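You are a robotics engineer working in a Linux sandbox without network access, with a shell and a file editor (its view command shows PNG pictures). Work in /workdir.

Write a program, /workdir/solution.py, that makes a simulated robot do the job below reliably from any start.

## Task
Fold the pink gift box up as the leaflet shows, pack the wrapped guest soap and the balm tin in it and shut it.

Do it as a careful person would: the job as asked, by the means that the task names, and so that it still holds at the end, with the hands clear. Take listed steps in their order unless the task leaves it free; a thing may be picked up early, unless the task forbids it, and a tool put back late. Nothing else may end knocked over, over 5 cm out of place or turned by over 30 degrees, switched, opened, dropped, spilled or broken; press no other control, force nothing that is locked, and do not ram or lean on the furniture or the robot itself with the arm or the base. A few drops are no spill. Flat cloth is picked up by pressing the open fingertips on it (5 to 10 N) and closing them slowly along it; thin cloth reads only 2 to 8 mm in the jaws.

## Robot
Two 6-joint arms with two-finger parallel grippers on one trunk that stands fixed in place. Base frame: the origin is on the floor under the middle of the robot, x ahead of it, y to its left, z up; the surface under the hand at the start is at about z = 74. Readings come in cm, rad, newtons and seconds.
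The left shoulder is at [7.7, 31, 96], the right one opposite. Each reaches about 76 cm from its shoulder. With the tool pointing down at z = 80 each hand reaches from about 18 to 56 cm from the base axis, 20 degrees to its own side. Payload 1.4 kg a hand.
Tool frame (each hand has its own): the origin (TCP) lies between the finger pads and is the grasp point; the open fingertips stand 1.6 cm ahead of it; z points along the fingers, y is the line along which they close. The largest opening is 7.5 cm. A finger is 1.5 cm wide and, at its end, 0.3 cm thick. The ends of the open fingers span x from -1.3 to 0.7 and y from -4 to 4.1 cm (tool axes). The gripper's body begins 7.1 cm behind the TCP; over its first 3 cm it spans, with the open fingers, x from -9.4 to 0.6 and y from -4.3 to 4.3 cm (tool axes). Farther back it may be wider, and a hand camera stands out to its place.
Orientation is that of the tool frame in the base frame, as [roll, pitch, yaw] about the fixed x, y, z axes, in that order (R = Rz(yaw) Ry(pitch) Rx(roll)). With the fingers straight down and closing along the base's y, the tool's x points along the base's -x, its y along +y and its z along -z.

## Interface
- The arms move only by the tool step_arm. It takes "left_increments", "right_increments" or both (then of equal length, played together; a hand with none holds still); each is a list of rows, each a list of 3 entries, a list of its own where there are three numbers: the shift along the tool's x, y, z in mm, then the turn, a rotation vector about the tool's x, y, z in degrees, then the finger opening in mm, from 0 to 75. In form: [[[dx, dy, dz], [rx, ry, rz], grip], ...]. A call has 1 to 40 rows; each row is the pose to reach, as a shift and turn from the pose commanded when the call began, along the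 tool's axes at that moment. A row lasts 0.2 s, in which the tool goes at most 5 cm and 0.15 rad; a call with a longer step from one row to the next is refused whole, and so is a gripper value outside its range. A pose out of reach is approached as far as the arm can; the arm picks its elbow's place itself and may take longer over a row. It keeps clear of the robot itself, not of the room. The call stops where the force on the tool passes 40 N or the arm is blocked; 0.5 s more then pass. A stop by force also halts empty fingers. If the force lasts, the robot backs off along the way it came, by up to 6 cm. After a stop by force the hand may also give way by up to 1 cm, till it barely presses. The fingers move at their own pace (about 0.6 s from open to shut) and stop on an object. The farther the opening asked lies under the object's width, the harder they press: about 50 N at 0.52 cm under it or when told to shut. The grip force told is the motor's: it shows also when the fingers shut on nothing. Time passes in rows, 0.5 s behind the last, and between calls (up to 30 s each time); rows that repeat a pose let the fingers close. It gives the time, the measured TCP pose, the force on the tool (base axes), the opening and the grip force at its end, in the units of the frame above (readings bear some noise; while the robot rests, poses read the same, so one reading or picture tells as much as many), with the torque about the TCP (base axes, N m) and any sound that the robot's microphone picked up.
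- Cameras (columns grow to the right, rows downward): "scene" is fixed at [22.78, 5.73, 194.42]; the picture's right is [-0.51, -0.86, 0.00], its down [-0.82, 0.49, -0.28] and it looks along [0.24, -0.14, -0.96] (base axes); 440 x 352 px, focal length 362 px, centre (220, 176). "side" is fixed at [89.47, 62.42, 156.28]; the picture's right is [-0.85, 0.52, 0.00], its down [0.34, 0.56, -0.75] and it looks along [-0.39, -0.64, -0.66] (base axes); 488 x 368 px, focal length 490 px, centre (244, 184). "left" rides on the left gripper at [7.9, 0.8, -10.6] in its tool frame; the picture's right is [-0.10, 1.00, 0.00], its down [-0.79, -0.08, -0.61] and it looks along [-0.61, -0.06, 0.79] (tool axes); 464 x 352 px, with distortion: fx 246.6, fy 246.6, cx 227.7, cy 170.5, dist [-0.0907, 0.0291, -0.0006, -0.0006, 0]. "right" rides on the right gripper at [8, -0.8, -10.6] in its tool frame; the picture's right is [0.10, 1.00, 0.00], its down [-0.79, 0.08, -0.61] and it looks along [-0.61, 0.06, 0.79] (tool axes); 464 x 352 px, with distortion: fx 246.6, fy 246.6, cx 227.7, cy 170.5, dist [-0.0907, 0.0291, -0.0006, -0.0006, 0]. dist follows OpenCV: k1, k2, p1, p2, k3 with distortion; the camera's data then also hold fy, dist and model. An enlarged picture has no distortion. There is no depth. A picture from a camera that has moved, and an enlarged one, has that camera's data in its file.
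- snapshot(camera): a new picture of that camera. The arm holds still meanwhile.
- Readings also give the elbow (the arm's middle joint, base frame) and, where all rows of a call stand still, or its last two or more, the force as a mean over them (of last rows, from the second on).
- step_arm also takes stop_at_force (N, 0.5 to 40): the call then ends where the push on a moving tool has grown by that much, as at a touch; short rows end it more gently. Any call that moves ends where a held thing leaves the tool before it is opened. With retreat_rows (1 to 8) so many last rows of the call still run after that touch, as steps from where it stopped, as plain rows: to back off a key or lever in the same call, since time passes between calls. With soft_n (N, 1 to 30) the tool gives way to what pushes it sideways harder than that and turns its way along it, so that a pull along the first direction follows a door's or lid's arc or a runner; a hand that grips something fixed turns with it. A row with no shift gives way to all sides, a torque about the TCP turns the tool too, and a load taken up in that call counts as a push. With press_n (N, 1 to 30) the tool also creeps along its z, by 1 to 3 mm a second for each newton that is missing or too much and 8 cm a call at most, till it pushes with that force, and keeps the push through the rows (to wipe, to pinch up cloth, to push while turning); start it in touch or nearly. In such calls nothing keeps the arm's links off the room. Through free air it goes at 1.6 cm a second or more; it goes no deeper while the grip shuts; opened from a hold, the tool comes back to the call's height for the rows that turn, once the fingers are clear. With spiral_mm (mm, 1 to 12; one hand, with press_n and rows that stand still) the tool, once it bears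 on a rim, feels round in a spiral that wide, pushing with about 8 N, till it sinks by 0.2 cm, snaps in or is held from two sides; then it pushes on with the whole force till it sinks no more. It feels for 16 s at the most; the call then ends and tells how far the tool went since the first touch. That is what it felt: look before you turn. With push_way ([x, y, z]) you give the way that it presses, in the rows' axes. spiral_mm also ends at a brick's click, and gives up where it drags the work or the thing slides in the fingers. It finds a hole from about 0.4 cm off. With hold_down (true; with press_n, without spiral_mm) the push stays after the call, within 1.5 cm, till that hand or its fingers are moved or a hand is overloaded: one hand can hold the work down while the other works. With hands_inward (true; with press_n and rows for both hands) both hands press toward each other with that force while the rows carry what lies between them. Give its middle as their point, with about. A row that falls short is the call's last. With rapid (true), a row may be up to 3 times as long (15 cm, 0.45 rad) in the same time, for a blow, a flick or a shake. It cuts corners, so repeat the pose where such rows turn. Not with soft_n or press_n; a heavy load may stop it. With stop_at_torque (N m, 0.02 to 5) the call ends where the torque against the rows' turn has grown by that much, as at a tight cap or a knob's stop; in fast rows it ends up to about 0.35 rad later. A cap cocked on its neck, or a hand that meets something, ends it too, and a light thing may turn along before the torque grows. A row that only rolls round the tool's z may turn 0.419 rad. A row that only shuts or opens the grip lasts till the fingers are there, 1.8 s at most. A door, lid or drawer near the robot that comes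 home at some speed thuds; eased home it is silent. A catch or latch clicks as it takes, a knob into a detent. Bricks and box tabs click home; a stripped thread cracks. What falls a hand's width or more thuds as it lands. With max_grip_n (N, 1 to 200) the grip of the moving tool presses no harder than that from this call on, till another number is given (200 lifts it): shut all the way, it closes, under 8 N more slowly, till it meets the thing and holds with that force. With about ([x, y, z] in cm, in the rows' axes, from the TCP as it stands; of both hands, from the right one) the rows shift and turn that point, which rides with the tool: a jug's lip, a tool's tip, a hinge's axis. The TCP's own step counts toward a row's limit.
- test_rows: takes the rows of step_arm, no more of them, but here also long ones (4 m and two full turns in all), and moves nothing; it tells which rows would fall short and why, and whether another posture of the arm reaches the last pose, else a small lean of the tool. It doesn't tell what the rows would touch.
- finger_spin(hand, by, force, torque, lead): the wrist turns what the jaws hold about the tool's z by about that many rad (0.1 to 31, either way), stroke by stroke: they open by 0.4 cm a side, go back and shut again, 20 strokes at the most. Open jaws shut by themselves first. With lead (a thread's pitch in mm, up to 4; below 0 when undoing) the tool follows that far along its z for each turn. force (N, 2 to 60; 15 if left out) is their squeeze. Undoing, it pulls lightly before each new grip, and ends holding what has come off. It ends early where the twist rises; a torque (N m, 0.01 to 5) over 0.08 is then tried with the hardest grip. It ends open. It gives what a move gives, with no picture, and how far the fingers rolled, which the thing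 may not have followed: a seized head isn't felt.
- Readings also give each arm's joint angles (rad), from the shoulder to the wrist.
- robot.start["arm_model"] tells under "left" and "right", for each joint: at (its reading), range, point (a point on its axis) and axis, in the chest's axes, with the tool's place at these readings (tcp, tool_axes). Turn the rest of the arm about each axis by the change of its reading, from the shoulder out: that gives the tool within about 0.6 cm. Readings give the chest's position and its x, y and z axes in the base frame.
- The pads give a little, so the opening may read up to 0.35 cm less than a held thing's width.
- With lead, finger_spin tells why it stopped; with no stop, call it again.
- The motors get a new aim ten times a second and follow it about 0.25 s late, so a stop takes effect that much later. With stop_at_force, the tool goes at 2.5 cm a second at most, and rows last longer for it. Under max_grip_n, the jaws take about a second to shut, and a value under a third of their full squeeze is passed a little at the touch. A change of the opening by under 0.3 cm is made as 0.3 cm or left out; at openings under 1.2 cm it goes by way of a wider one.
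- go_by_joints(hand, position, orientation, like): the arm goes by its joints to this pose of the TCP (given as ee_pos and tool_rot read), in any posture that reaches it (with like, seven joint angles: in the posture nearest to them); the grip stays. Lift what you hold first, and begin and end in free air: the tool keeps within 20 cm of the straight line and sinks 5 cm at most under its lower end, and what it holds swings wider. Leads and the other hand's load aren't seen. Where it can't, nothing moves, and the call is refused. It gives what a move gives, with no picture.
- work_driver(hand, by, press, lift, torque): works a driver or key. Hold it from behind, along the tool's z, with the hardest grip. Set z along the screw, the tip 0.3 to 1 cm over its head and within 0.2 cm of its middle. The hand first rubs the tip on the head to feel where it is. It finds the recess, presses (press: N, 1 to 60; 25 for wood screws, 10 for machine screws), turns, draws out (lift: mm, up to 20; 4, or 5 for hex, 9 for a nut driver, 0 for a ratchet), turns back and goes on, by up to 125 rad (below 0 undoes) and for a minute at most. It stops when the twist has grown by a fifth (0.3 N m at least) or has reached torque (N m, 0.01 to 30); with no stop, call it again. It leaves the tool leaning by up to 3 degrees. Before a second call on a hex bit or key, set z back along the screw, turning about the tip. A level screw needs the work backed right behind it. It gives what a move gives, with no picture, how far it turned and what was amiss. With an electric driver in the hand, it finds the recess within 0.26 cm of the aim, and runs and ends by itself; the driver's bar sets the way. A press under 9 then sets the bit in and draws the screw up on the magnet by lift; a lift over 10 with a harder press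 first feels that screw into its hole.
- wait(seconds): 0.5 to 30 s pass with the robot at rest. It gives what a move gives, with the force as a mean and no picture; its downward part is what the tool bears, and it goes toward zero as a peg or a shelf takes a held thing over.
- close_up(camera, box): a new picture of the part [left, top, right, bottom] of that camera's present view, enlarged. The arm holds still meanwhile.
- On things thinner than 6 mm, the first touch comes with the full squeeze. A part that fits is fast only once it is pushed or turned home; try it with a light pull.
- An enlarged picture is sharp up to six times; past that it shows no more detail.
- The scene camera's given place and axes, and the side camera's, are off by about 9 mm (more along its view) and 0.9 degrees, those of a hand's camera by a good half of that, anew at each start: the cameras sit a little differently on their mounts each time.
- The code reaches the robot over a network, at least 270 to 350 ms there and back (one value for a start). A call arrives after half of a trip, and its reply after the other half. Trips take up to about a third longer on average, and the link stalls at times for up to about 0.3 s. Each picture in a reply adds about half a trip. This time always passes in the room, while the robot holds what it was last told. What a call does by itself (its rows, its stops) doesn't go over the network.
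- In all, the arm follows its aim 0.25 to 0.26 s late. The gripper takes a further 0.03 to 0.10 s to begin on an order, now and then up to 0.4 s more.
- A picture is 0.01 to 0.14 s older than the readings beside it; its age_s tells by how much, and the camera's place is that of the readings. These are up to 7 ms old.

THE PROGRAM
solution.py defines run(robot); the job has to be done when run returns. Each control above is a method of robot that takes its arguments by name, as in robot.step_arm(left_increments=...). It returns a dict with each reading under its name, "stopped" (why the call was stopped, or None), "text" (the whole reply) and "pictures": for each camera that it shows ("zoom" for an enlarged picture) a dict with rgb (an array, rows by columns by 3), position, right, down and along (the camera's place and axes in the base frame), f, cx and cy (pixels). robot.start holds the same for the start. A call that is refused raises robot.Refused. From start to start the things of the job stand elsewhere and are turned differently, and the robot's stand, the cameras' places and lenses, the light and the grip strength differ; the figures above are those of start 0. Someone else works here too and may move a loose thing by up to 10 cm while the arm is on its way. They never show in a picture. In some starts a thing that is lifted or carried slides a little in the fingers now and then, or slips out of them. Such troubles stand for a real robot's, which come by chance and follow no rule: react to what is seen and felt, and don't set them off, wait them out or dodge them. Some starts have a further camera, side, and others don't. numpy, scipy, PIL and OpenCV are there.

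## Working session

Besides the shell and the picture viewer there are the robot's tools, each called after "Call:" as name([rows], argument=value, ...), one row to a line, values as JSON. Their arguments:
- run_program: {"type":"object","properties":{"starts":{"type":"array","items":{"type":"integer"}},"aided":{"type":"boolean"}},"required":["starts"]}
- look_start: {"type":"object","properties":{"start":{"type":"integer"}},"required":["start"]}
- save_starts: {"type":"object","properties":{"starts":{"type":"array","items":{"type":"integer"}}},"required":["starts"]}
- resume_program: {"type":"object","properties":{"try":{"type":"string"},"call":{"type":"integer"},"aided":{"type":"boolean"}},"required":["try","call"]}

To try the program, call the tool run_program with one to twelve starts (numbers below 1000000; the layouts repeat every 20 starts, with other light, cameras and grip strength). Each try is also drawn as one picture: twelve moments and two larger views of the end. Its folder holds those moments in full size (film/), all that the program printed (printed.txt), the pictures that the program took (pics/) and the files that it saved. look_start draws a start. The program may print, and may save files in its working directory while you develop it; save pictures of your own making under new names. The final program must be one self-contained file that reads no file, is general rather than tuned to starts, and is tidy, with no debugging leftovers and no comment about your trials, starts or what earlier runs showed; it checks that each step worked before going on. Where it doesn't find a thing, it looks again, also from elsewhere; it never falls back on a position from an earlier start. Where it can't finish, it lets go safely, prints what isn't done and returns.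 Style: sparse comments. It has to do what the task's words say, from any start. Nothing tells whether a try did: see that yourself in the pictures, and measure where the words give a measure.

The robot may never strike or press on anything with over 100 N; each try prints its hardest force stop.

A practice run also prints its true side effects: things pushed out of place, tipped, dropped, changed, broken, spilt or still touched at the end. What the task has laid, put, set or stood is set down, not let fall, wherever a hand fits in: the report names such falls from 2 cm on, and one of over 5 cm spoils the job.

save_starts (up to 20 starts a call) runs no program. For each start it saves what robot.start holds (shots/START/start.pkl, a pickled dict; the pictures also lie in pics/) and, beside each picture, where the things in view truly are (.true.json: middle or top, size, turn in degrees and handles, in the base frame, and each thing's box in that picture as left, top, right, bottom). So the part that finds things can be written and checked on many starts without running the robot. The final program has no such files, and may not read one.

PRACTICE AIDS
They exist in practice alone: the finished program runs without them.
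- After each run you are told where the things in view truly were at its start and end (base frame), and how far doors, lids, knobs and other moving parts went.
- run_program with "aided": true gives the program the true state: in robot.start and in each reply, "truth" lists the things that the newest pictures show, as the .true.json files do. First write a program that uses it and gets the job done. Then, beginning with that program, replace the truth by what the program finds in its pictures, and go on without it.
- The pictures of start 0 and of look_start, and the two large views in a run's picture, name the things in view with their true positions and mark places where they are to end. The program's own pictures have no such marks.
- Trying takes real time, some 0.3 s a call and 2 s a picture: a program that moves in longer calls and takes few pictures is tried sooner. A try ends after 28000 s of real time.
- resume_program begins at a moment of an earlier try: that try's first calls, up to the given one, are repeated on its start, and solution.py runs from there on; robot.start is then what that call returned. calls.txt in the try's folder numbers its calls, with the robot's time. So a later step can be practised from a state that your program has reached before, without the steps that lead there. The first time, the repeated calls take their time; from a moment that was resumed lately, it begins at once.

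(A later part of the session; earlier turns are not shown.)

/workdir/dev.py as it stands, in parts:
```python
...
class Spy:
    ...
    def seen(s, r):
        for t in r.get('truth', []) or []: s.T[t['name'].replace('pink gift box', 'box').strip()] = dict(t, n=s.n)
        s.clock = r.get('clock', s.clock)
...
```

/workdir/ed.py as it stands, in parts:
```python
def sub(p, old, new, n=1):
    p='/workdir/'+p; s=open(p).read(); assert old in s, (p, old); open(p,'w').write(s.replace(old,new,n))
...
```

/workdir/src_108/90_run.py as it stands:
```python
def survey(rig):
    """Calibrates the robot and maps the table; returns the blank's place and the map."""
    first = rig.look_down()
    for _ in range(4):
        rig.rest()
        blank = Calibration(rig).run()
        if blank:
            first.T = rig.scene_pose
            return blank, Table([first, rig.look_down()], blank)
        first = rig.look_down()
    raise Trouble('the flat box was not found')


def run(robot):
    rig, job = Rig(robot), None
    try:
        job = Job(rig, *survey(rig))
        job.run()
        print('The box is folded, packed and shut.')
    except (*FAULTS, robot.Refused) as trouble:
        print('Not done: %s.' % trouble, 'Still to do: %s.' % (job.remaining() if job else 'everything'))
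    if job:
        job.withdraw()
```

```bash
cd /workdir && cat src/80_steps.py
```

```text
# ---------------------------------------------------------------- the job

STATIONS = {'back': (39, -15, -100), 'front': (41, -13, -62), 'sides': (38, -21, 0), 'gifts': (36, -6, 0), 'lid': (40, -14, 0)}
SLANTS = (4.0, 2.5, 5.5)
SIDE_PARTS = ('outer', 'top', 'inner', 'front ear', 'back ear')


def far_grips(k):
    return -k * np.array([2, 4, 6])


class Job(Bench):
    def __init__(self, rig, blank, table):
        super().__init__(rig, blank, table)
        self.done, self.tries = set(), Counter()
        self.gifts = {gift.name: gift for gift in (Gift('tin', (5, 5, 1.8), (-0.3, -3.9), range(0, 360, 20)),
                                                   Gift('soap', (7, 4.5, 2), (-0.3, 2.9), (0, 180)))}

    def loose(self):
        locked = [side for side in 'LR' if 'top' + side in self.done]
        fast = ['front', 'back'] * bool(locked) + [part + side for part in SIDE_PARTS for side in locked]
        for side in 'LR':
            for wall, part in ('front', 'front ear'), ('back', 'back ear'), ('outer' + side, 'top'), ('outer' + side, 'inner'):
                fast += [part + side] * (self.state[wall] == self.seen[wall] == 0)
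        return [name for name in NAMES[1:] if name not in fast]

    def next_step(self):
        """The first step that the box still needs, as a method and what it works on."""
        s = self.state
        if s['back'] < 25 and self.tries['pull_free', 'blank'] < 2 and self.table.outside(CLOTH, rim_points(s)).min() < -0.75:
            return self.pull_free, 'blank'
        if max(s[name] for name in NAMES if 'ear' in name) < 40:
            for wall in 'back', 'front':
                if s[wall] > 72:
                    self.done.add(wall)
                if s[wall] < 25:
                    return self.raise_wall, wall
                if s[wall] < 55 or wall not in self.done:
                    return self.crease_wall, wall
        for side in 'LR':
            for ear in 'front ear' + side, 'back ear' + side:
                if s[ear] < 68 and s['outer' + side] < 25:
                    return self.fold_ear, ear
        for side in 'LR':
            if s['outer' + side] < 25:
                return self.raise_side, 'outer' + side
            if s['top' + side] + s['inner' + side] < 150:
                return self.roll_side, 'inner' + side
            if 'top' + side not in self.done:
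                return (self.lock_side, 'top' + side) if 'inner' + side in self.done else (self.pinch_side, 'inner' + side)
        for name in self.gifts:
            if name not in self.done:
                return self.pack, name
        if s['lid'] < 30:
            for wing in 'wingL', 'wingR':
                if s[wing] < 78:
                    return self.fold_wing, wing
            return self.lower_lid, 'lid'
        if s['tuck'] < 38:
            return self.crease_tuck, 'tuck'
        if s['lid'] < 68 and s['tuck'] < 88:
            return self.tuck_in, 'tuck'
        if s['lid'] < 88 or 'lid' not in self.done:
            return self.press_lid, 'lid'

    def run(self):
        while self.next_step():
            step, name = self.next_step()
            self.failures = self.tries[step.__name__, name]
            self.tries[step.__name__, name] += 1
            if self.failures >= (10 if name in self.gifts else 7):
                raise Trouble('%s (%s) did not work' % (step.__name__.replace('_', ' '), name))
            try:
                step(name)
            except FAULTS as trouble:
                print('Trying again:', trouble)
                self.back_off()
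            self.observe()

    def remaining(self):
        parts = ['folding the box'] * (not {'topL', 'topR'} <= self.done)
        parts += ['packing the ' + name for name in self.gifts if name not in self.done]
        return ', '.join(parts + ['shutting the lid'])

    def withdraw(self):
        """Takes both hands clear of the box."""
        for _ in range(2):
            try:
                return self.rest(*self.rig.arms)
            except FAULTS:
                self.back_off()

    def ready(self, task, station):
        """Moves the box where a task has room; returns the task."""
        self.bring(lambda state: [task(state)], STATIONS[station])
        return task(self.state)

    def pull_free(self, _):
        """Draws the blank out from under a cloth, whose edge the other hand pushes back a little."""
        rim = rim_points(self.state)
        depth = -self.table.outside(CLOTH, rim)
        middle = rim[depth > 0].mean(0)
        away = (box_axes(self.state)[:3, 3] - middle) * (1, 1, 0)
        away /= norm(away)
        worker = self.hand(away[1])
        fender = self.rig.other(worker)
        poses = any_turn(middle + (2 - self.table.outside(CLOTH, middle)) * away + 0.8 * UP)[STEEP]
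        (beside,), _ = choose(fender, [Way(poses, [self.state])])
        above, against = (Step(shift(*move) @ beside.pose, 0) for move in (3 * UP, -min(depth.max() + 2.7, 5.5) * away))
        states = [self.at(place_of(self.state) + t * (depth.max() + 4) * away) for t in (0, 0.3, 0.6, 1)]
        steps, _ = max((choose(worker, drag_ways(states, (u, 0), 15), swept(fender, [above, against])) for u in (0, 4, 9)),
                       key=lambda option: min(option[1].min(), 0.8))
        self.go_first(fender, above)
        self.go(worker, steps[0])
        self.confirm()
        self.holds, self.leave = {fender: against}, [beside, above]
        self.must({worker: steps[1:3]}, pace=0.8)
        self.must({fender: [beside, beside, against]}, pace=0.5, hold=2)
        self.state = states[-1]
        self.must({worker: steps[3:]}, pace=0.8)
        self.let_go()

    def wall_tasks(self, state, name):
        """The tasks that raise the back or the front wall and crease it."""
        state = {**state, 'back': min(state['back'], 80)}
        k = 1 if state['yaw'] < 0 else -1
        if name == 'back':
            worker, v = self.right, 0
            near, clear = floor_spots((0, -2, -3.5), (0,)), floor_spots((-3.2, -3.9), (-4, -1, 2))
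        else:
            worker, v = self.hand(k), 2.5 * k
            near, clear = floor_spots((-2, 0, 2), (-2 * k, -3.5 * k)), floor_spots((1, 2.5), (-2 * k, -4 * k))
        over, flat = wall_ways({**state, name: state[name] if state[name] > 25 else 45}, name, 1.2 * v)
        crease = Task(worker, over + flat, clear, len(over), 13)
        if state[name] > 25:
            return [crease]
        return [Task(worker, raise_ways(state, name, v, SLANTS[self.failures % 3]), near), crease]

    def raise_wall(self, name):
        self.bring(lambda state: self.wall_tasks(state, name), STATIONS[name])
        self.work(self.wall_tasks(self.state, name)[0], **{name: 45})

    def raise_side(self, name):
        k, slant = side_of(name), SLANTS[self.failures % 3]
        spots = floor_spots((-2, 0), (-2 * k, -5 * k))
        self.work(self.ready(lambda s: Task(self.hand(k), raise_ways(s, name, 0, slant), spots), 'sides'), **{name: 45})

    def crease_wall(self, name):
        """Presses a raised wall nearly flat, so that it stays upright."""
        task = self.ready(lambda state: self.wall_tasks(state, name)[-1], name)
        steps = self.begin(task)
        self.expect(**{name: 141})
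        self.follow(task.worker, steps[:task.held - 1], feel=True)
        self.let_go()
        self.rest(self.rig.other(task.worker))
        self.follow(task.worker, steps[task.held - 1:task.held])
        if name == 'back' and self.state['lid'] > -3:
            self.lean_lid(self.rig.other(task.worker))
        self.expect(**{name: 88})
        self.follow(task.worker, steps[task.held:])

    def lean_lid(self, arm):
        self.expect(back=150)
        steps, _ = choose(arm, lean_ways(self.state, 0), self.in_the_way(arm))
        self.go(arm, steps[0])
        self.expect(lid=-6)
        self.follow(arm, steps[1:])
        self.rest(arm)

    def fold_ear(self, name):
        k = side_of(name)

        def task(state):
            if 'front' in name:
                return Task(self.hand(k), ear_ways({**state, 'front': UPRIGHT}, name), far_grips(k), force=14)
            return Task(self.hand(k), ear_ways(state, name), floor_spots((-3, 0), (0, -2 * k)), force=22)

        self.work(self.ready(task, 'sides'), True, **{name: 85})

    def roll_side(self, name):
        """Rolls a raised side over its ears and eases its tabs into the slots; the first side needs the walls stood up."""
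        k, first = side_of(name), not self.done & {'topL', 'topR'}

        def task(state):
            before = upright_ways({**state, 'front': 90}, k) if first else []
            return Task(self.hand(k), before + roll_ways({**state, 'front': 90, 'back': 90}, k), far_grips(k), force=14)

        task = self.ready(task, 'sides')
        worker, steps = task.worker, self.begin(task)
        self.rig.heard = ''
        if first:
            count = len(upright_ways(self.state, k)) - 1
            self.follow(worker, steps[:count], 0.6)
            self.expect(front=90, back=90)
            self.go(worker, steps[count])
            steps = steps[count + 1:]
        self.expect(**{part + name[-1]: 90 for part in SIDE_PARTS})
        self.follow(worker, steps, 0.6)
        self.squeeze(worker, steps[-1].pose, name)

    def squeeze(self, arm, T, name):
        """Pinches a rolled wall shut, eases off and draws it down, so that its tabs go into the slots."""
        shut = 0
        for _ in range(7):
            self.rig.play({arm: [Step(T, 0)] * 6}, max_grip_n=200)
            self.rig.play({arm: [Step(T, 0, -3 * UP)] * 5}, max_grip_n=10)
            if arm.squeeze > 20:
                self.rig.play({arm: [Step(T, 0)] * 2 + [Step(T, 1.3)] * 3}, max_grip_n=200)
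                continue
            shut += arm.width < 1.05
            for force in (5, 8, 11) if shut else (5,):
                if 'click' not in self.rig.heard:
                    self.rig.play({arm: [Step(T, 0, -force * UP)] * 5}, max_grip_n=4)
            if shut > 2 or 'click' in self.rig.heard:
                break
        self.rig.play({arm: [Step(T, 0, -4 * UP), *[Step(T, 2.8, -4 * UP)] * 3]}, max_grip_n=200)
        self.done.add(name)
        self.must({arm: [Step(shift(z=7) @ T)]})
        self.let_go()

    def pinch_side(self, name):
        k = side_of(name)
        task = self.ready(lambda s: Task(self.hand(k), [astride(s, k, 2.8, 7), astride(s, k, 2.8)], far_grips(k), force=14), 'sides')
        steps = self.begin(task)
        self.follow(task.worker, steps, 1.0)
        self.squeeze(task.worker, steps[-1].pose, name)

    def lock_side(self, name):
        """Presses a rolled wall down till its tabs have clicked home, or it has stood upright after several presses."""
        k = side_of(name)
        worker = self.hand(k)
        (press,), _ = choose(worker, [strip_way(self.state, k)], self.in_the_way(worker))
        self.go(worker, Step(shift(z=1.5) @ press.pose, 0))
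        self.confirm()
        self.must({worker: [Step(press.pose)]}, pace=0.7)
        for share in 0.2, 0.4, 0.55, 0.7, 0.85, 1.0:
            if not self.rig.move({worker: [Step(press.pose, 0, share * press.force)]}):
                break
            if norm((worker.now() - press.pose)[:3, 3]) > 1.8:
                raise Trouble('the finger slid off the wall')
        if 'click' in self.rig.heard or self.failures > 3 and self.state['outer' + name[-1]] > 86:
            self.done.add(name)
            self.rig.heard = ''
            self.expect(front=90, back=90, **{part + name[-1]: 90 for part in SIDE_PARTS})
        self.done.discard('inner' + name[-1])
        self.must({worker: [Step(press.pose), Step(shift(z=3) @ press.pose)]})

    def grip_costs(self, arm, poses, gift, rises):
        """For each grip and turn, the strain of the hand at these poses and so far above them."""
        grip, each = gift.size[1] + 1, poses.reshape(-1, 4, 4)
        room = np.array([rooms(arm, shift(z=rise) @ each, grip, crowding(self.state, each[0])) for rise in rises])
        room[:, 2] = room[-1, 2]
        cost = strain(room.min(0))
        for other in self.gifts.values():
            if other is not gift and other.pose is not None:
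                tips = spread(inv(other.pose) @ each, cuboid((0,), (-grip / 2, grip / 2), (0,)))
                cost += np.clip(1.6 - (abs(tips) - other.size / 2)[..., :2].max(-1).min(-1), 0, 1.6) ** 2
        return cost.reshape(poses.shape[:2])

    def spot(self, gift, views, centre, reach, cell=0.25):
        """Updates the poses of the gifts that the views show near the centre; tells whether this gift is among them."""
        for some in [views] + [[view] for view in views if len(views) > 1]:
            found = {one: one.find(some, np.r_[centre[:2], TABLE + 0.4], reach, cell) for one in self.gifts.values()}
            sure = [one for one, (score, T) in found.items()
                    if score > 0.58 and all(score >= rival or norm((P - T)[:3, 3]) > 3.5 for rival, P in found.values())]
            if gift in sure:
                for one in sure:
                    one.pose = found[one][1]
                return True
        return False

    def search(self, gift):
        """Looks for a gift where it last was, then on the tray, on the way to the box and all round the box."""
        box = box_axes(self.state)[:3, 3]
        places = [gift.pose[:3, 3]] if gift.pose is not None else []
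        places += self.table.trays + [(tray + box) / 2 for tray in self.table.trays] + [box + (0, v, 0) for v in (20, 0, -15)]
        for centre in places:
            inside = norm(centre - box) < 8
            self.watch(self.left, centre + cuboid((-9, 9), (-9, 9), (0,)), self.state['yaw'] - 30 if inside else 0, 65)
            if self.spot(gift, [self.rig.look_down(centre, 44), self.rig.look(self.left)], centre, 8 if inside else 18):
                return
            self.rest(self.right)
        raise Trouble('the %s was not found' % gift.name)

    def stowed(self, gift):
        """Whether a gift lies about in its berth, clear of where the wings and the tuck will come."""
        u, v, _ = apply(inv(box_axes(self.state)) @ gift.pose, gift.outline).T
        astray = abs(v.mean() - gift.berth[1]) > 0.4 + 0.7 * self.tries['pack', gift.name]
        return -4.8 < u.min() and u.max() < 6 and abs(v).max() < 7.2 and not astray

    def pack(self, name):
        """Takes a gift from where it lies and sets it down in the box; then sees that all packed so far lies right."""
        gift = self.gifts[name]
        self.search(gift)
        self.transfer(gift, self.approach(gift))
        packed = [gift] + [other for other in self.gifts.values() if other.name in self.done]
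        self.observe()
        for one in packed:
            self.done.discard(one.name)
            self.search(one)
            if self.stowed(one):
                self.done.add(one.name)

    def opening(self, gift):
        return gift.size[1] + 1.3 if in_box(self.state, gift.pose) else 7.2

    def approach(self, gift):
        """Brings the box into reach and a hand over a gift; returns that hand's arm."""
        costs = {arm: GRIP_COST + self.grip_costs(arm, gift.picks(), gift, (0, 3, 6)).min(1) for arm in self.rig.arms}
        berths = {arm: self.grip_costs(arm, gift.places(self.state), gift, (0, 4, 9)).min(1).clip(0, 1.5) for arm in costs}
        arm = min(costs, key=lambda arm: (costs[arm] + berths[arm]).min() - 0.2 * arm.side)
        good = costs[arm] < costs[arm].min() + 0.6

        def tasks(state):
            ends = gift.places(state)[good], shift(z=3.5) @ gift.picks()[good]
            return [Task(arm, [Way(poses.reshape(-1, 4, 4), crowding(state, poses[0, 0]), gift.size[1] + 1)]) for poses in ends]

        if not in_box(self.state, gift.pose):
            self.bring(tasks, STATIONS['gifts'])
        self.rest(self.rig.other(arm))
        for attempt in range(4):
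            before = gift.pose[:3, 3]
            self.go(arm, Step(shift(z=6) @ self.trip(arm, gift)[0], self.opening(gift)))
            if not self.spot(gift, [self.rig.look(arm)], before, 6, 0.15) and attempt < 2:
                self.search(gift)
            elif norm(gift.pose[:3, 3] - before) < 1.5:
                return arm
        raise Trouble('the %s did not stay in sight' % gift.name)

    def transfer(self, gift, arm):
        def bear(poses, pace):
            self.must({arm: [Step(T) for T in poses]}, pace=pace, hold=2, max_grip_n=30)
            if abs(arm.width - gift.size[1]) > 0.6:
                raise Trouble('the %s was not held' % gift.name)

        self.has_moved(1.2)
        pick, path, place = self.trip(arm, gift)
        berth = inv(box_axes(self.state)) @ place
        above = Step(shift(z=3.5) @ pick, self.opening(gift))
        self.must({arm: [above]}, free=True)
        self.settle(arm, [], above)
        self.must({arm: [Step(pick)]}, pace=0.8, hold=2)
        try:
            self.must({arm: [Step(pick, 0)]}, hold=5, max_grip_n=30)
            bear([pick], 1.0)
            bear(path[:1], 0.9)
            if self.has_moved(1.2):
                path = ferry(pick, box_axes(self.state) @ berth, self.state)
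            bear(path[1:], 2.5)
            self.has_moved(1.8)
            place = box_axes(self.state) @ berth
            bear([shift(z=(path[-1] - place)[2, 3]) @ place, shift(z=-0.4) @ place], 0.9)
            gift.pose = box_axes(self.state) @ shift(*gift.berth, CARD)
            self.must({arm: [Step(shift(z=-0.2) @ place, gift.size[1] + 0.9)]}, hold=4)
        except Trouble:
            if arm.step.grip == 0 and abs(arm.width - gift.size[1]) < 0.6:
                self.put_back(arm, np.r_[[pick], path])
            raise
        finally:
            self.rig.play({arm: [arm.step]}, max_grip_n=200)
        self.must({arm: [Step(shift(z=9) @ place)]}, pace=1.2)

    def put_back(self, arm, poses):
        """Takes a gift that is still held back along its way, so that it is not let fall."""
        nearest = np.argmin(norm((poses - arm.now())[:, :3, 3], axis=1))
        self.rig.move({arm: [Step(T) for T in poses[nearest::-1]]}, pace=1.5, hold=2, max_grip_n=30)

    def trip(self, arm, gift):
        """The hand's pose to pick a gift, its poses on the way to the box and its pose to set the gift down."""
        picks, places = gift.picks(), gift.places(self.state)
        first, last = self.grip_costs(arm, picks, gift, (0, 3, 6)), self.grip_costs(arm, places, gift, (0, 4, 9))
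        roll = abs(arm.joints(picks)[0][:, :, None, 5] - arm.joints(places)[0][:, None, :, 5])
        cost, options = GRIP_COST[:, None, None] + first[:, :, None] + last[:, None] + 0.05 * roll ** 2, []
        for g, i, j in zip(*np.unravel_index(np.argsort(cost, axis=None)[:25], cost.shape)):
            path = ferry(picks[g, i], places[g, j], self.state)
            room = rooms(arm, path, gift.size[1], [self.state], self.in_the_way(arm))
            options.append((cost[g, i, j] + strain(room.min(1)), (picks[g, i], path, places[g, j])))
        return min(options, key=lambda option: option[0])[1]

    def wing_tasks(self, state, name):
        """The tasks that turn a wing part of the way and push it home."""
        k, turned = side_of(name), state[name] > 38
        ways = [twist_ways(state, name), wing_ways(state if turned else {**state, name: 50}, name)][int(turned):]
        return [Task(self.hand(k), some, k * np.array([-7, -5, -2.5, 0])) for some in ways]

    def fold_wing(self, name):
        self.bring(lambda state: self.wing_tasks(state, name), STATIONS['lid'])
        task, *more = self.wing_tasks(self.state, name)
        if not more:
            return self.work(task, True, **{name: 90})
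        down, *steps = self.begin(task)
        self.follow(task.worker, [down])
        self.must({task.worker: [Step(down.pose, 0)]}, hold=4)
        if not 0.1 < task.worker.width < 0.6:
            raise Trouble('the wing was not gripped')
        self.expect(**{name: 50})
        self.follow(task.worker, steps)
        self.let_go()

    def closing(self, state):
        """The three tasks that shut the lid."""
        return [Task(self.right, ways, rim_spots(1), force=22) for ways in (
            lower_ways(state, 3), tuck_ways({**state, 'lid': 48}, 4), tuck_in_ways({**state, 'lid': 46, 'tuck': 53}, 3))]

    def lower_lid(self, _):
        self.bring(self.closing, STATIONS['lid'])
        self.work(self.closing(self.state)[0], True, lid=48, wingL=90, wingR=90)

    def crease_tuck(self, _):
        self.work(Task(self.right, tuck_ways(self.state, 4), rim_spots(1), force=22), True, lid=46, tuck=53)

    def tuck_in(self, _):
        """Guides the tuck in; the holding hand leaves before the lid can catch it."""
        steps = self.begin(Task(self.right, tuck_in_ways(self.state, 3), rim_spots(1), force=22))
        self.expect(lid=91, tuck=88)
        self.follow(self.right, steps[:-5])
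        self.let_go()
        self.follow(self.right, steps[-5:])

    def press_lid(self, name):
        steps, _ = choose(self.right, lid_ways(self.state), self.in_the_way(self.right))
        self.go(self.right, steps[0])
        self.confirm()
        self.expect(lid=91, tuck=88)
        self.follow(self.right, steps[1:])
        self.done.add(name)
```

```bash
cd /workdir && cat src/70_job.py src/90_run.py
```

```text
# ---------------------------------------------------------------- handling the box


def paced(poses, grips, paces):
    """Steps along a row of poses, at a pace for each leg."""
    time = np.cumsum([0] + [row_count(A, B, pace, 7) + 1e-6 for A, B, pace in zip(poses, poses[1:], paces)])
    marks = np.interp(np.linspace(0, time[-1], int(time[-1]) + 2)[1:], time, np.arange(len(time))) - 1e-9
    return [Step(blend(poses[int(m)], poses[int(m) + 1], m % 1), grips[int(m) + 1]) for m in marks]


class Task:
    """A hand's ways, and where, how hard and during how many of them the other hand holds the box down."""

    def __init__(self, worker, ways, spots=None, held=None, force=17.0):
        self.worker, self.ways, self.spots, self.held, self.force = worker, ways, spots, held, force


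class Bench:
    """Knows the state of the box, moves it about and works on it with both hands."""

    def __init__(self, rig, blank, table):
        self.rig, self.table, self.holds, self.failures = rig, table, {}, 0
        self.state = self.seen = {**dict.fromkeys(NAMES[1:], 0.0), **blank}
        self.left, self.right = rig.arms
        self.left.table = self.right.table = table

    def hand(self, k):
        return self.left if k > 0 else self.right

    def expect(self, **changes):
        self.state = {**self.state, **changes}

    def at(self, place):
        return {**self.state, **dict(zip(PLACE, place))}

    def in_the_way(self, arm):
        other = self.rig.other(arm)
        return swept(other, [other.step])

    def go(self, arm, goal):
        """Takes a hand through the air to a step."""
        for margin in 0.5, 1.5, 2.5:
            grip, others = min(arm.step.grip, goal.grip), self.in_the_way(arm) + (0, 0, 0, margin)
            leave, across, arrive = route(arm, arm.step, goal, grip, self.state, others)
            grips = [arm.step.grip] * len(leave) + [grip] * (len(across) - 1) + [goal.grip] * 2
            rows = paced(leave + across + arrive[:1], grips, [1.2] * (len(leave) - 1) + [3.2] * (len(across) + 1))
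            if self.rig.play({arm: rows + rows[-1:] * 2}, free=True) and self.settle(arm, arrive[1:], goal):
                return
        raise Trouble('the %s arm could not get where it was sent' % arm.name)

    def has_route(self, arm, goal, other_step):
        try:
            return bool(route(arm, arm.step, goal, 0, self.state, swept(self.rig.other(arm), [other_step]) + (0, 0, 0, 0.5)))
        except Trouble:
            return False

    def settle(self, arm, poses, goal):
        for _ in range(3):
            if not poses and norm((arm.now() - goal.pose)[:3, 3]) < 0.3:
                break
            if not self.rig.move({arm: [Step(T, goal.grip) for T in poses or [goal.pose]]}, pace=1.2, free=True):
                return False
            poses = []
        return True

    def rest(self, *arms):
        for arm in arms:
            goal = self.rig.rest_pose(arm)
            if norm(goal.pose - arm.step.pose) > 1:
                self.go(arm, goal)

    def go_first(self, arm, goal):
        """Takes a hand to a step, where need be after the other hand has made way."""
        if robot_room(arm, goal.pose[None], goal.grip, self.in_the_way(arm))[2] < 0.6:
            self.rest(self.rig.other(arm))
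        self.go(arm, goal)

    def overhead(self, margin):
        points = np.concatenate(panel_corners(self.state) + panel_corners(self.seen))
        centre = (points.min(0) + points.max(0)) / 2
        return self.rig.look_down(centre, margin + 1.8 * norm(points - centre, axis=1).max())

    def track(self, views, free):
        """The state that the views show, and the share of the card that it does not explain."""
        tracker = Tracker(views, self.seen, self.state, free, self.table)
        state = tracker.run()
        return state, tracker.misfit(state)

    def loose(self):
        """The panels that may have moved since they were last seen."""
        return NAMES[1:]

    def observe(self):
        """Looks at the box from above and from both sides."""
        for margin, most in (25, 0.07), (70, 0.07), (40, 0.1), (70, 0.2):
            free = [name for name in self.loose() if abs(self.state[name] - self.seen[name]) > 8]
            glimpse, misfit = self.track([self.overhead(margin)], free)
            if misfit < most or margin > 25:
                place = {key: glimpse[key] for key in PLACE}
                self.state, self.seen = {**self.state, **place}, {**self.seen, **place}
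            points = np.concatenate(panel_corners(self.state) + panel_corners(self.seen))
            watching = []
            for arm in 2 * sorted(self.rig.arms, key=lambda arm: -arm.step.pose[2, 3]):
                if arm not in watching:
                    try:
                        self.watch(arm, points, -60 * arm.side)
                        watching.append(arm)
                    except Trouble:
                        self.back_off()
            state, misfit = self.track([self.overhead(10), *map(self.rig.look, watching)], self.loose())
            if misfit < most and (abs(place_of(state) - place_of(self.state)) < (6, 6, 25)).all():
                self.state = self.seen = state
                return
        raise Trouble('the box was not seen clearly')

    def watch(self, arm, points, heading, slope=42):
        self.go(arm, watch_step(arm, points, self.state, self.in_the_way(arm), self.rig.scene_pose[:3, 3], heading, slope))

    def has_moved(self, least=0.6):
        """Whether the box is seen from above to have left its place, which is then brought up to date."""
        state, _ = self.track([self.overhead(20)], ['lid'] if self.state['back'] > 50 else [])
        if (abs(place_of(state) - place_of(self.state)) < least * np.array([1, 1, 4])).all():
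            return False
        self.state = self.seen = state
        return True

    def confirm(self):
        if self.has_moved():
            raise Trouble('the box has moved')

    def footing(self, places):
        """The room that the box leaves at each place to other things, to the robot and to the table's edge."""
        points = rim_points(self.at((0, 0, 0)))[::5] - TABLE * UP
        axes = np.array([box_axes(self.at(place)) for place in places])
        points, floor = spread(axes, points), spread(axes, OUTLINES[0])
        return np.min([self.table.gap(points, 1.0).min(1) / 3, (points[..., 0].min(1) - 9) / 3,
                       block_gap(points, BEAM).min(1) / 2, (1 - self.table.outside(TOP, floor).max(1)) / 3], 0)

    def passage(self, ways):
        """The strain of these rows of places, also where the turn lags behind."""
        turn = ways[..., 2] - self.state['yaw']
        late = ways - np.clip(turn, -16, 16)[..., None] * UP
        room = self.footing(np.concatenate([ways, late], 1).reshape(-1, 3)).reshape(len(ways), -1)
        return strain(room.T - min(0, room[:, 0].max(), room[:, ways.shape[1] - 1].max()))

    def between(self, place):
        """States on a way to a place that bows away from other things."""
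        now = place_of(self.state)
        t = np.linspace(0, 1, 5 + int(abs(place[2] - now[2]) / 15))[:, None]
        bows = cuboid((0, -3, 3, -6), (0, -3, 3, -6, -9), (0,))
        ways = now + t * (place - now) + np.sin(np.pi * t) * bows[:, None]
        return [self.at(p) for p in ways[np.argmin(self.passage(ways) + 0.02 * np.sum(bows ** 2, 1))]]

    def drag(self, place):
        """Slides the blank toward a place with a fingertip of each hand."""
        now = place_of(self.state)
        legs = np.ceil(abs(place[2] - now[2]) / 52)
        if legs > 1:
            stops = cuboid(range(28, 46, 2), range(-30, -5, 3), (now[2] + (place[2] - now[2]) / legs,))
            ways = np.concatenate([np.linspace(now, stops, 7, axis=1), np.linspace(stops, place, 5, axis=1)[:, 1:]], 1)
            place = stops[np.argmin(self.passage(ways) + 0.02 * np.sum((stops[:, :2] - (38, -21)) ** 2, 1))]
        states = self.between(place + (0, 0, np.clip(place[2] - now[2], -9, 9)))
        spots = np.array([(0, 19), (0, -19), (0, 12), (0, -12), (0, 0), (-9, 11), (-9, -11), (-9, 0),
                          (9, 11), (9, -11), (9, 0), (18, 4), (18, -4), (26, 0)])
        spots = spots[spots[:, 0] <= (0 if self.state['back'] > 5 else 30)]
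        spots = spots[spots[:, 0] >= (0 if self.state['front'] > 5 else -30)]
        tracks = np.array([apply(box_axes(state), np.c_[spots, np.zeros(len(spots))]) for state in states])
        overhang = np.maximum(0, 2 + self.table.outside(TOP, tracks).max(0))
        awkward = [np.maximum(0, norm(tracks - arm.shoulder, axis=-1).max(0) - 60) + np.maximum(0, 27 - tracks[..., 0].min(0))
                   + 3 * overhang for arm in self.rig.arms]
        apart = tracks[:, :, None] - tracks[:, None]
        score = (2 * np.minimum(norm(apart[0], axis=-1), 26) + np.minimum(apart[..., 1].min(0), 16)
                 - 3 * (awkward[0][:, None] + awkward[1]))
        score += np.random.default_rng(self.failures).normal(0, 2 * self.failures, score.shape)
        best = (-np.inf, None)
        for rank, pair in enumerate(np.argsort(-score, axis=None)[:24]):
            paths, others, least = {}, None, np.inf
            for arm, i in zip(self.rig.arms, np.unravel_index(pair, score.shape)):
                paths[arm], room = choose(arm, drag_ways(states, spots[i]), others)
                others, least = swept(arm, paths[arm][::2]), min(least, room.min())
            if least > best[0]:
                least -= not self.has_route(self.right, paths[self.right][0], paths[self.left][0])
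            best = max(best, (least, paths), key=lambda option: option[0])
            if best[0] > 0.75 - 0.02 * rank:
                break
        self.go_first(self.left, best[1][self.left][0])
        self.go(self.right, best[1][self.right][0])
        self.confirm()
        self.state = self.at(place)
        self.must(best[1], pace=1.0)

    def carry(self, place):
        """Slides the box toward a place by its front wall, as far as one grip will do."""
        states = self.between(place)
        states[1:] = [{**state, 'front': 90} for state in states[1:]]
        poses = np.array([np.concatenate([wall_grips(state, v) for v in (-4, 0, 4)]) for state in states])
        options = []
        for arm in self.rig.arms:
            room = np.array([rooms(arm, p, 2.5, [state]) for p, state in zip(poses, states)])
            room = np.minimum.accumulate(np.minimum(room, rooms(arm, off_wall(states[0]) @ poses[0], 2.5, states[:1])))
            worth = np.arange(len(states))[:, None] / len(states) - 3 * strain(room.transpose(1, 0, 2))
            n, i = np.unravel_index(np.argmax(worth[1:]), worth[1:].shape)
            options.append((worth[n + 1, i], arm, poses[:n + 2, i]))
        _, arm, poses = max(options, key=lambda option: option[0])
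        self.rest(self.rig.other(arm))
        self.go(arm, Step(off_wall(self.state) @ poses[0], 2.5))
        self.confirm()
        self.must({arm: [Step(poses[0], 2.5)]}, pace=1.0)
        self.must({arm: [Step(poses[0], 0)]}, hold=4)
        self.state = states[len(poses) - 1]
        self.must({arm: [Step(T) for T in poses]}, pace=1.2, turn=4, hold=2)
        self.must({arm: [*[Step(poses[-1], 2.5)] * 4, Step(off_wall(self.state) @ poses[-1])]})

    def plan(self, task):
        """The worker's steps, the holder's step and the room that they leave."""
        steps, room = choose(task.worker, task.ways)
        if task.spots is None:
            return steps, None, room
        states = sorted((way.states[0] for way in task.ways[:task.held]), key=lambda state: sum(state.values()))
        states = list({tuple(round(state[name] / 25) for name in NAMES[1:]): state for state in states}.values())
        holder, pinch = self.rig.other(task.worker), np.ndim(task.spots) == 1
        way, options = (pinch_way if pinch else hold_way)(states, task.spots, task.force), []
        for turn in range(5):
            if turn == 3:
                (hold,), _ = choose(holder, [way])
            if turn:
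                steps, room = choose(task.worker, task.ways, swept(holder, [hold]), task.held)
            others = swept(task.worker, steps[:task.held])
            (hold,), hold_room = choose(holder, [way if pinch or turn % 3 == 0 else varied(way, hold.pose)], others)
            options.append((steps, hold, np.r_[room, hold_room]))
            if hold_room.min() > (0.8 if turn < 2 else 0.3):
                break
        return min(options, key=lambda option: strain(option[2].min(0)))

    def ease(self, tasks, place):
        """The least room that the tasks have with the box at a place."""
        return min((self.plan(task)[2] + (0, 0, 0.25, 0.5)).min() for task in tasks(self.at(place)))

    def station(self, tasks, usual, shunned):
        """A place near the usual one, and not near the shunned ones, at which the tasks have room; and that room."""
        def nearness(place):
            return np.exp(-np.sum(((places - place) / (3, 4, 14)) ** 2, 1))

        offsets = cuboid(range(-8, 9, 2), range(-12, 13, 3), range(-36, 37, 12))
        places = usual + offsets
        cost = 0.12 * np.sum((offsets / (4, 6, 14)) ** 2, 1) + strain(self.footing(places)[None]) + 9 * sum(map(nearness, shunned))
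        keep = np.argsort(cost)[:220]
        places, cost = places[keep], cost[keep]
        moves = np.array([box_axes(self.at(place)) for place in places]) @ inv(box_axes(self.at(places[0])))
        for task in tasks(self.at(places[0])):
            steps = self.plan(task)[0][::3]
            room = robot_room(task.worker, (moves[:, None] @ [step.pose for step in steps]).reshape(-1, 4, 4), 4.0, None)
            cost += 0.3 * strain(room.reshape(3, len(places), -1).min(2))
        best = (-np.inf, None)
        for attempt in range(20):
            place = places[np.argmin(cost)]
            room = min(self.ease(tasks, place), self.footing([place])[0])
            best = max(best, (room - 0.02 * norm((place - usual) / (4, 6, 14)), place), key=lambda option: option[0])
            if room > 0.6 or attempt > 5 and best[0] > 0.28:
                break
            cost += nearness(place) * (1 + 100 * (places == place).all(1))
        return best

    def bring(self, tasks, usual):
        """Moves the box till the tasks have room; where they keep failing, it is moved elsewhere."""
        goal, close, shunned = None, 0, [place_of(self.state)] * (self.failures in (3, 5))
        for moves in range(9):
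            now = place_of(self.state)
            room = self.ease(tasks, now) if abs(now[2] - usual[2]) < 42 and (moves or not shunned) else -9
            if room > 0.5 and (abs(now - usual) < (9, 13, 12)).all():
                return
            if goal is not None:
                close += sum((abs(now - goal) < near).all() for near in ((2.5, 2.5, 8), (0.8, 1, 3)))
            if goal is None or close > 1 and room < min(0.1, best - 0.3):
                shunned += [goal] * (goal is not None)
                (best, goal), close = self.station(tasks, np.array(usual, float), shunned), 0
            turn = abs(now[2] - goal[2])
            if room > best - 0.15 and turn < 20 or room > 0.5 and turn < 9 or close > 1:
                return
            (self.carry if self.state['front'] > 50 else self.drag)(goal)
            self.observe()
        raise Trouble('the box could not be moved into reach')

    def must(self, paths, **options):
        """Moves the hands; it goes on where card slips out from between the fingers, or a soft arm stalls in a single step."""
        for _ in range(3):
            if self.rig.move(paths, **options):
                return
            stalled = 'blocked' in self.rig.stopped and max(map(len, paths.values())) == 1
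            if not (stalled or 'left the tool' in self.rig.stopped) or 'max_grip_n' in options:
                break
            paths = {arm: path[-1:] for arm, path in paths.items()}
        raise Trouble('a move was cut short')

    def begin(self, task):
        """Plans a task, brings both hands to it and holds the box down; returns the worker's steps."""
        holder = self.rig.other(task.worker)
        steps, hold, _ = self.plan(task)
        if np.ndim(task.spots) == 2:
            path = [Step(shift(z=2.5) @ hold.pose, 0), Step(hold.pose), hold]
            self.leave = [Step(hold.pose), Step(shift(*1.5 * (UP - hold.pose[:3, 2])) @ hold.pose)]
        else:
            T = on_panel(self.state, 'front', 0, 0) @ inv(on_panel({**self.state, 'front': UPRIGHT}, 'front', 0, 0)) @ hold.pose
            hold.grip = 0
            path = [Step(off_wall(self.state) @ T, 2.5), Step(T), *[Step(T, 0)] * 4, Step(hold.pose), hold]
            self.leave = [Step(hold.pose), *[Step(hold.pose, 2)] * 3, Step(shift(z=3.6) @ hold.pose)]
        self.go_first(holder, path[0])
        self.confirm()
        self.holds = {holder: hold}
        self.must({holder: path[1:]}, pace=0.8)
        if np.ndim(task.spots) == 1:
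            self.expect(front=UPRIGHT)
        elif hold.pose[2, 3] > TABLE + 3 and norm((holder.now() - hold.pose)[:3, 3]) > 1.8:
            raise Trouble('the finger slid off the wall')
        before = box_axes(self.state)
        if self.has_moved(0.3):
            steps = [step.placed(box_axes(self.state) @ inv(before)) for step in steps]
            if norm((box_axes(self.state) - before) * (15, 15, 0, 1)) > 4:
                raise Trouble('the box has moved')
        self.go(task.worker, steps[0])
        return steps[1:]

    def follow(self, worker, steps, pace=0.8, feel=False):
        """Plays the worker's steps, and takes them back if it is held up; with feel, its push grows where it lags."""
        scale, trail = 1.0, [Step(worker.now(), worker.step.grip)]
        for step in steps:
            step = Step(step.pose, step.grip, scale * step.force, scale * step.torque)
            level = step.force * (1, 1, 0)
            brace = -level * max(0, 1 - 4 / (norm(level) + 1e-6))
            paths = {holder: [hold.push(brace, hold.pose[:3, 3])] for holder, hold in self.holds.items()}
            try:
                self.must({worker: [step], **paths}, pace=pace, hold=0)
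                lag = (step.pose - worker.now())[:3, 3]
                if norm(lag) > 4.5 or worker.width > step.grip + 1.5:
                    raise Trouble('the %s hand was held up' % worker.name)
            except Trouble:
                self.state = {**self.seen, **{key: self.state[key] for key in PLACE}}
                self.rig.move({worker: [Step(worker.now(), worker.width + 0.2)] + trail[::-1]}, pace=pace)
                raise
            trail.append(Step(worker.now(), max(step.grip, worker.width)))
            if feel and norm(step.force) > 1:
                way = step.force / norm(step.force)
                lead = (worker.told(step.pose, step.force, step.torque) - worker.told(step.pose, 0 * UP, 0 * UP))[:3, 3]
                scale = np.clip(scale + 0.5 * (lag @ way) / max(lead @ way, 1.5), 0.6, 1.4)

    def let_go(self):
        for holder in self.holds:
            self.must({holder: self.leave})
        self.holds = {}

    def work(self, task, feel=False, **result):
        steps = self.begin(task)
        self.expect(**result)
        self.follow(task.worker, steps, feel=feel)
        self.let_go()

    def back_off(self):
        """Takes both hands clear after a motion was cut short."""
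        for holder in self.holds:
            self.rig.move({holder: self.leave})
        self.holds = {}
        for arm in self.rig.arms:
            grip = min(arm.width + 1.2, 7.5) if arm.width > arm.step.grip + 0.15 else arm.step.grip
            self.rig.play({arm: [Step(arm.now(), grip)] * 4})
            path = way_out(arm, arm.now(), grip, self.state, self.in_the_way(arm))
            self.rig.move({arm: [Step(T) for T in path]}, pace=1.0, hold=2, free=True)


def survey(rig):
    """Calibrates the robot and maps the table; returns the blank's place and the map."""
    for attempt in range(6):
        rig.use_camera(rig.cameras[-1 if attempt in (2, 4) else 0])
        first = rig.look_down()
        rig.rest()
        blank = Calibration(rig).run()
        if blank:
            first.T = rig.scene_pose
            return blank, Table([first, rig.look_down()], blank)
    raise Trouble('the flat box was not found')


def run(robot):
    rig, job = Rig(robot), None
    try:
        job = Job(rig, *survey(rig))
        job.run()
        print('The box is folded, packed and shut.')
    except (*FAULTS, robot.Refused) as trouble:
        print('Not done: %s.' % trouble, 'Still to do: %s.' % (job.remaining() if job else 'everything'))
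    if job:
        job.withdraw()
```

```bash
cd /workdir && python - <<'E'
from ed import *
sub('src/80_steps.py', """                fast += [part + side] * (self.state[wall] == self.seen[wall] == 0)
""", """                if self.state[wall] == self.seen[wall] == 0:
                    fast.append(part + side)
""")
E
./mk.sh; python lint.py u; cat mock.py | head -80; cat env.py; ls runs | tail -5; ls runs/116* | head -30
```

```text
unused []
# kinematic dry run: python mock.py RUN/ck_x.pkl [ex]   (catches Python errors only)
exec(open('/workdir/env.py').read())
os.makedirs('/tmp/mock',exist_ok=True); os.chdir('/tmp/mock'); os.system('rm -f /tmp/mock/*.txt')
class Mock:
    Refused=Exception
    def __init__(s): s.start=S0; s.t=0
    def reply(s,**k):
        r=dict(clock=s.t,text='',stopped=None,pictures={**S0['pictures'],'zoom':S0['pictures']['scene']})
        for a in job.rig.arms:
            T=a.order(Step(a.step.pose)); q=a.joints(T@TIP)[0]; T=a.chain(q)[0]; g=a.step.grip
            if g==0 and 'pack' in (job.tag or ''): g=job.gifts[job.tag[5:]].size[1]
            if g==0 and 'wing' in (job.tag or ''): g=.25
            r.update({a.name+'_joint angles':np.insert(q,2,0),a.name+'_ee_pos':T[:3,3],a.name+'_tool_rot':Rotation.from_matrix(T[:3,:3]).as_euler('xyz'),a.name+'_width':g,a.name+'_gripper_force':0})
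        if 'lock' in (job.tag or ''): r['text']='click click'
        return r
    def step_arm(s,**k): s.t+=1; r=s.reply(); r['pictures']={}; return r
    snapshot=close_up=wait=reply
class Dry(Dev):
    def true_state(s): return dict(s.state)
    def ck(s): ck_key(s.rig)
    def track(s,views,free): return dict(s.state),0
    def overhead(s,m): return None
    def spot(s,gift,views,centre,reach,cell=.25):
        if gift.pose is None: gift.pose=pose(rz(20),(36,12+9*gift.round,74.6))
        return True
job=resume(Mock(),sys.argv[1],Dry)
finish(job); print(open('log.txt').read()[-int(sys.argv[2]) if len(sys.argv)>2 else -1500:])
import glob,pickle,json,time,re,os,sys
for f in sorted(glob.glob('/workdir/src/[1-9]*.py')): exec(open(f).read())
exec(open('/workdir/dbg.py').read()); exec(open('/workdir/dev.py').read())
S0=pickle.load(open('/workdir/shots/0/start.pkl','rb'))
118_start240
118_start254
118_start255
118_start256
118_start258
runs/116_start1052:
calls.txt
ck_0043.key
ck_0043.pkl
ck_0057.key
ck_0057.pkl
ck_0074.key
ck_0074.pkl
ck_0088.key
ck_0088.pkl
ck_0129.key
ck_0129.pkl
ck_0170.key
ck_0170.pkl
ck_0184.key
ck_0184.pkl
ck_0224.key
ck_0224.pkl
ck_0264.key
ck_0264.pkl
ck_0281.key
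ck_0281.pkl
ck_0295.key
ck_0295.pkl
ck_0336.key
ck_0336.pkl
ck_0351.key
ck_0351.pkl
ck_0391.key
ck_0391.pkl
```

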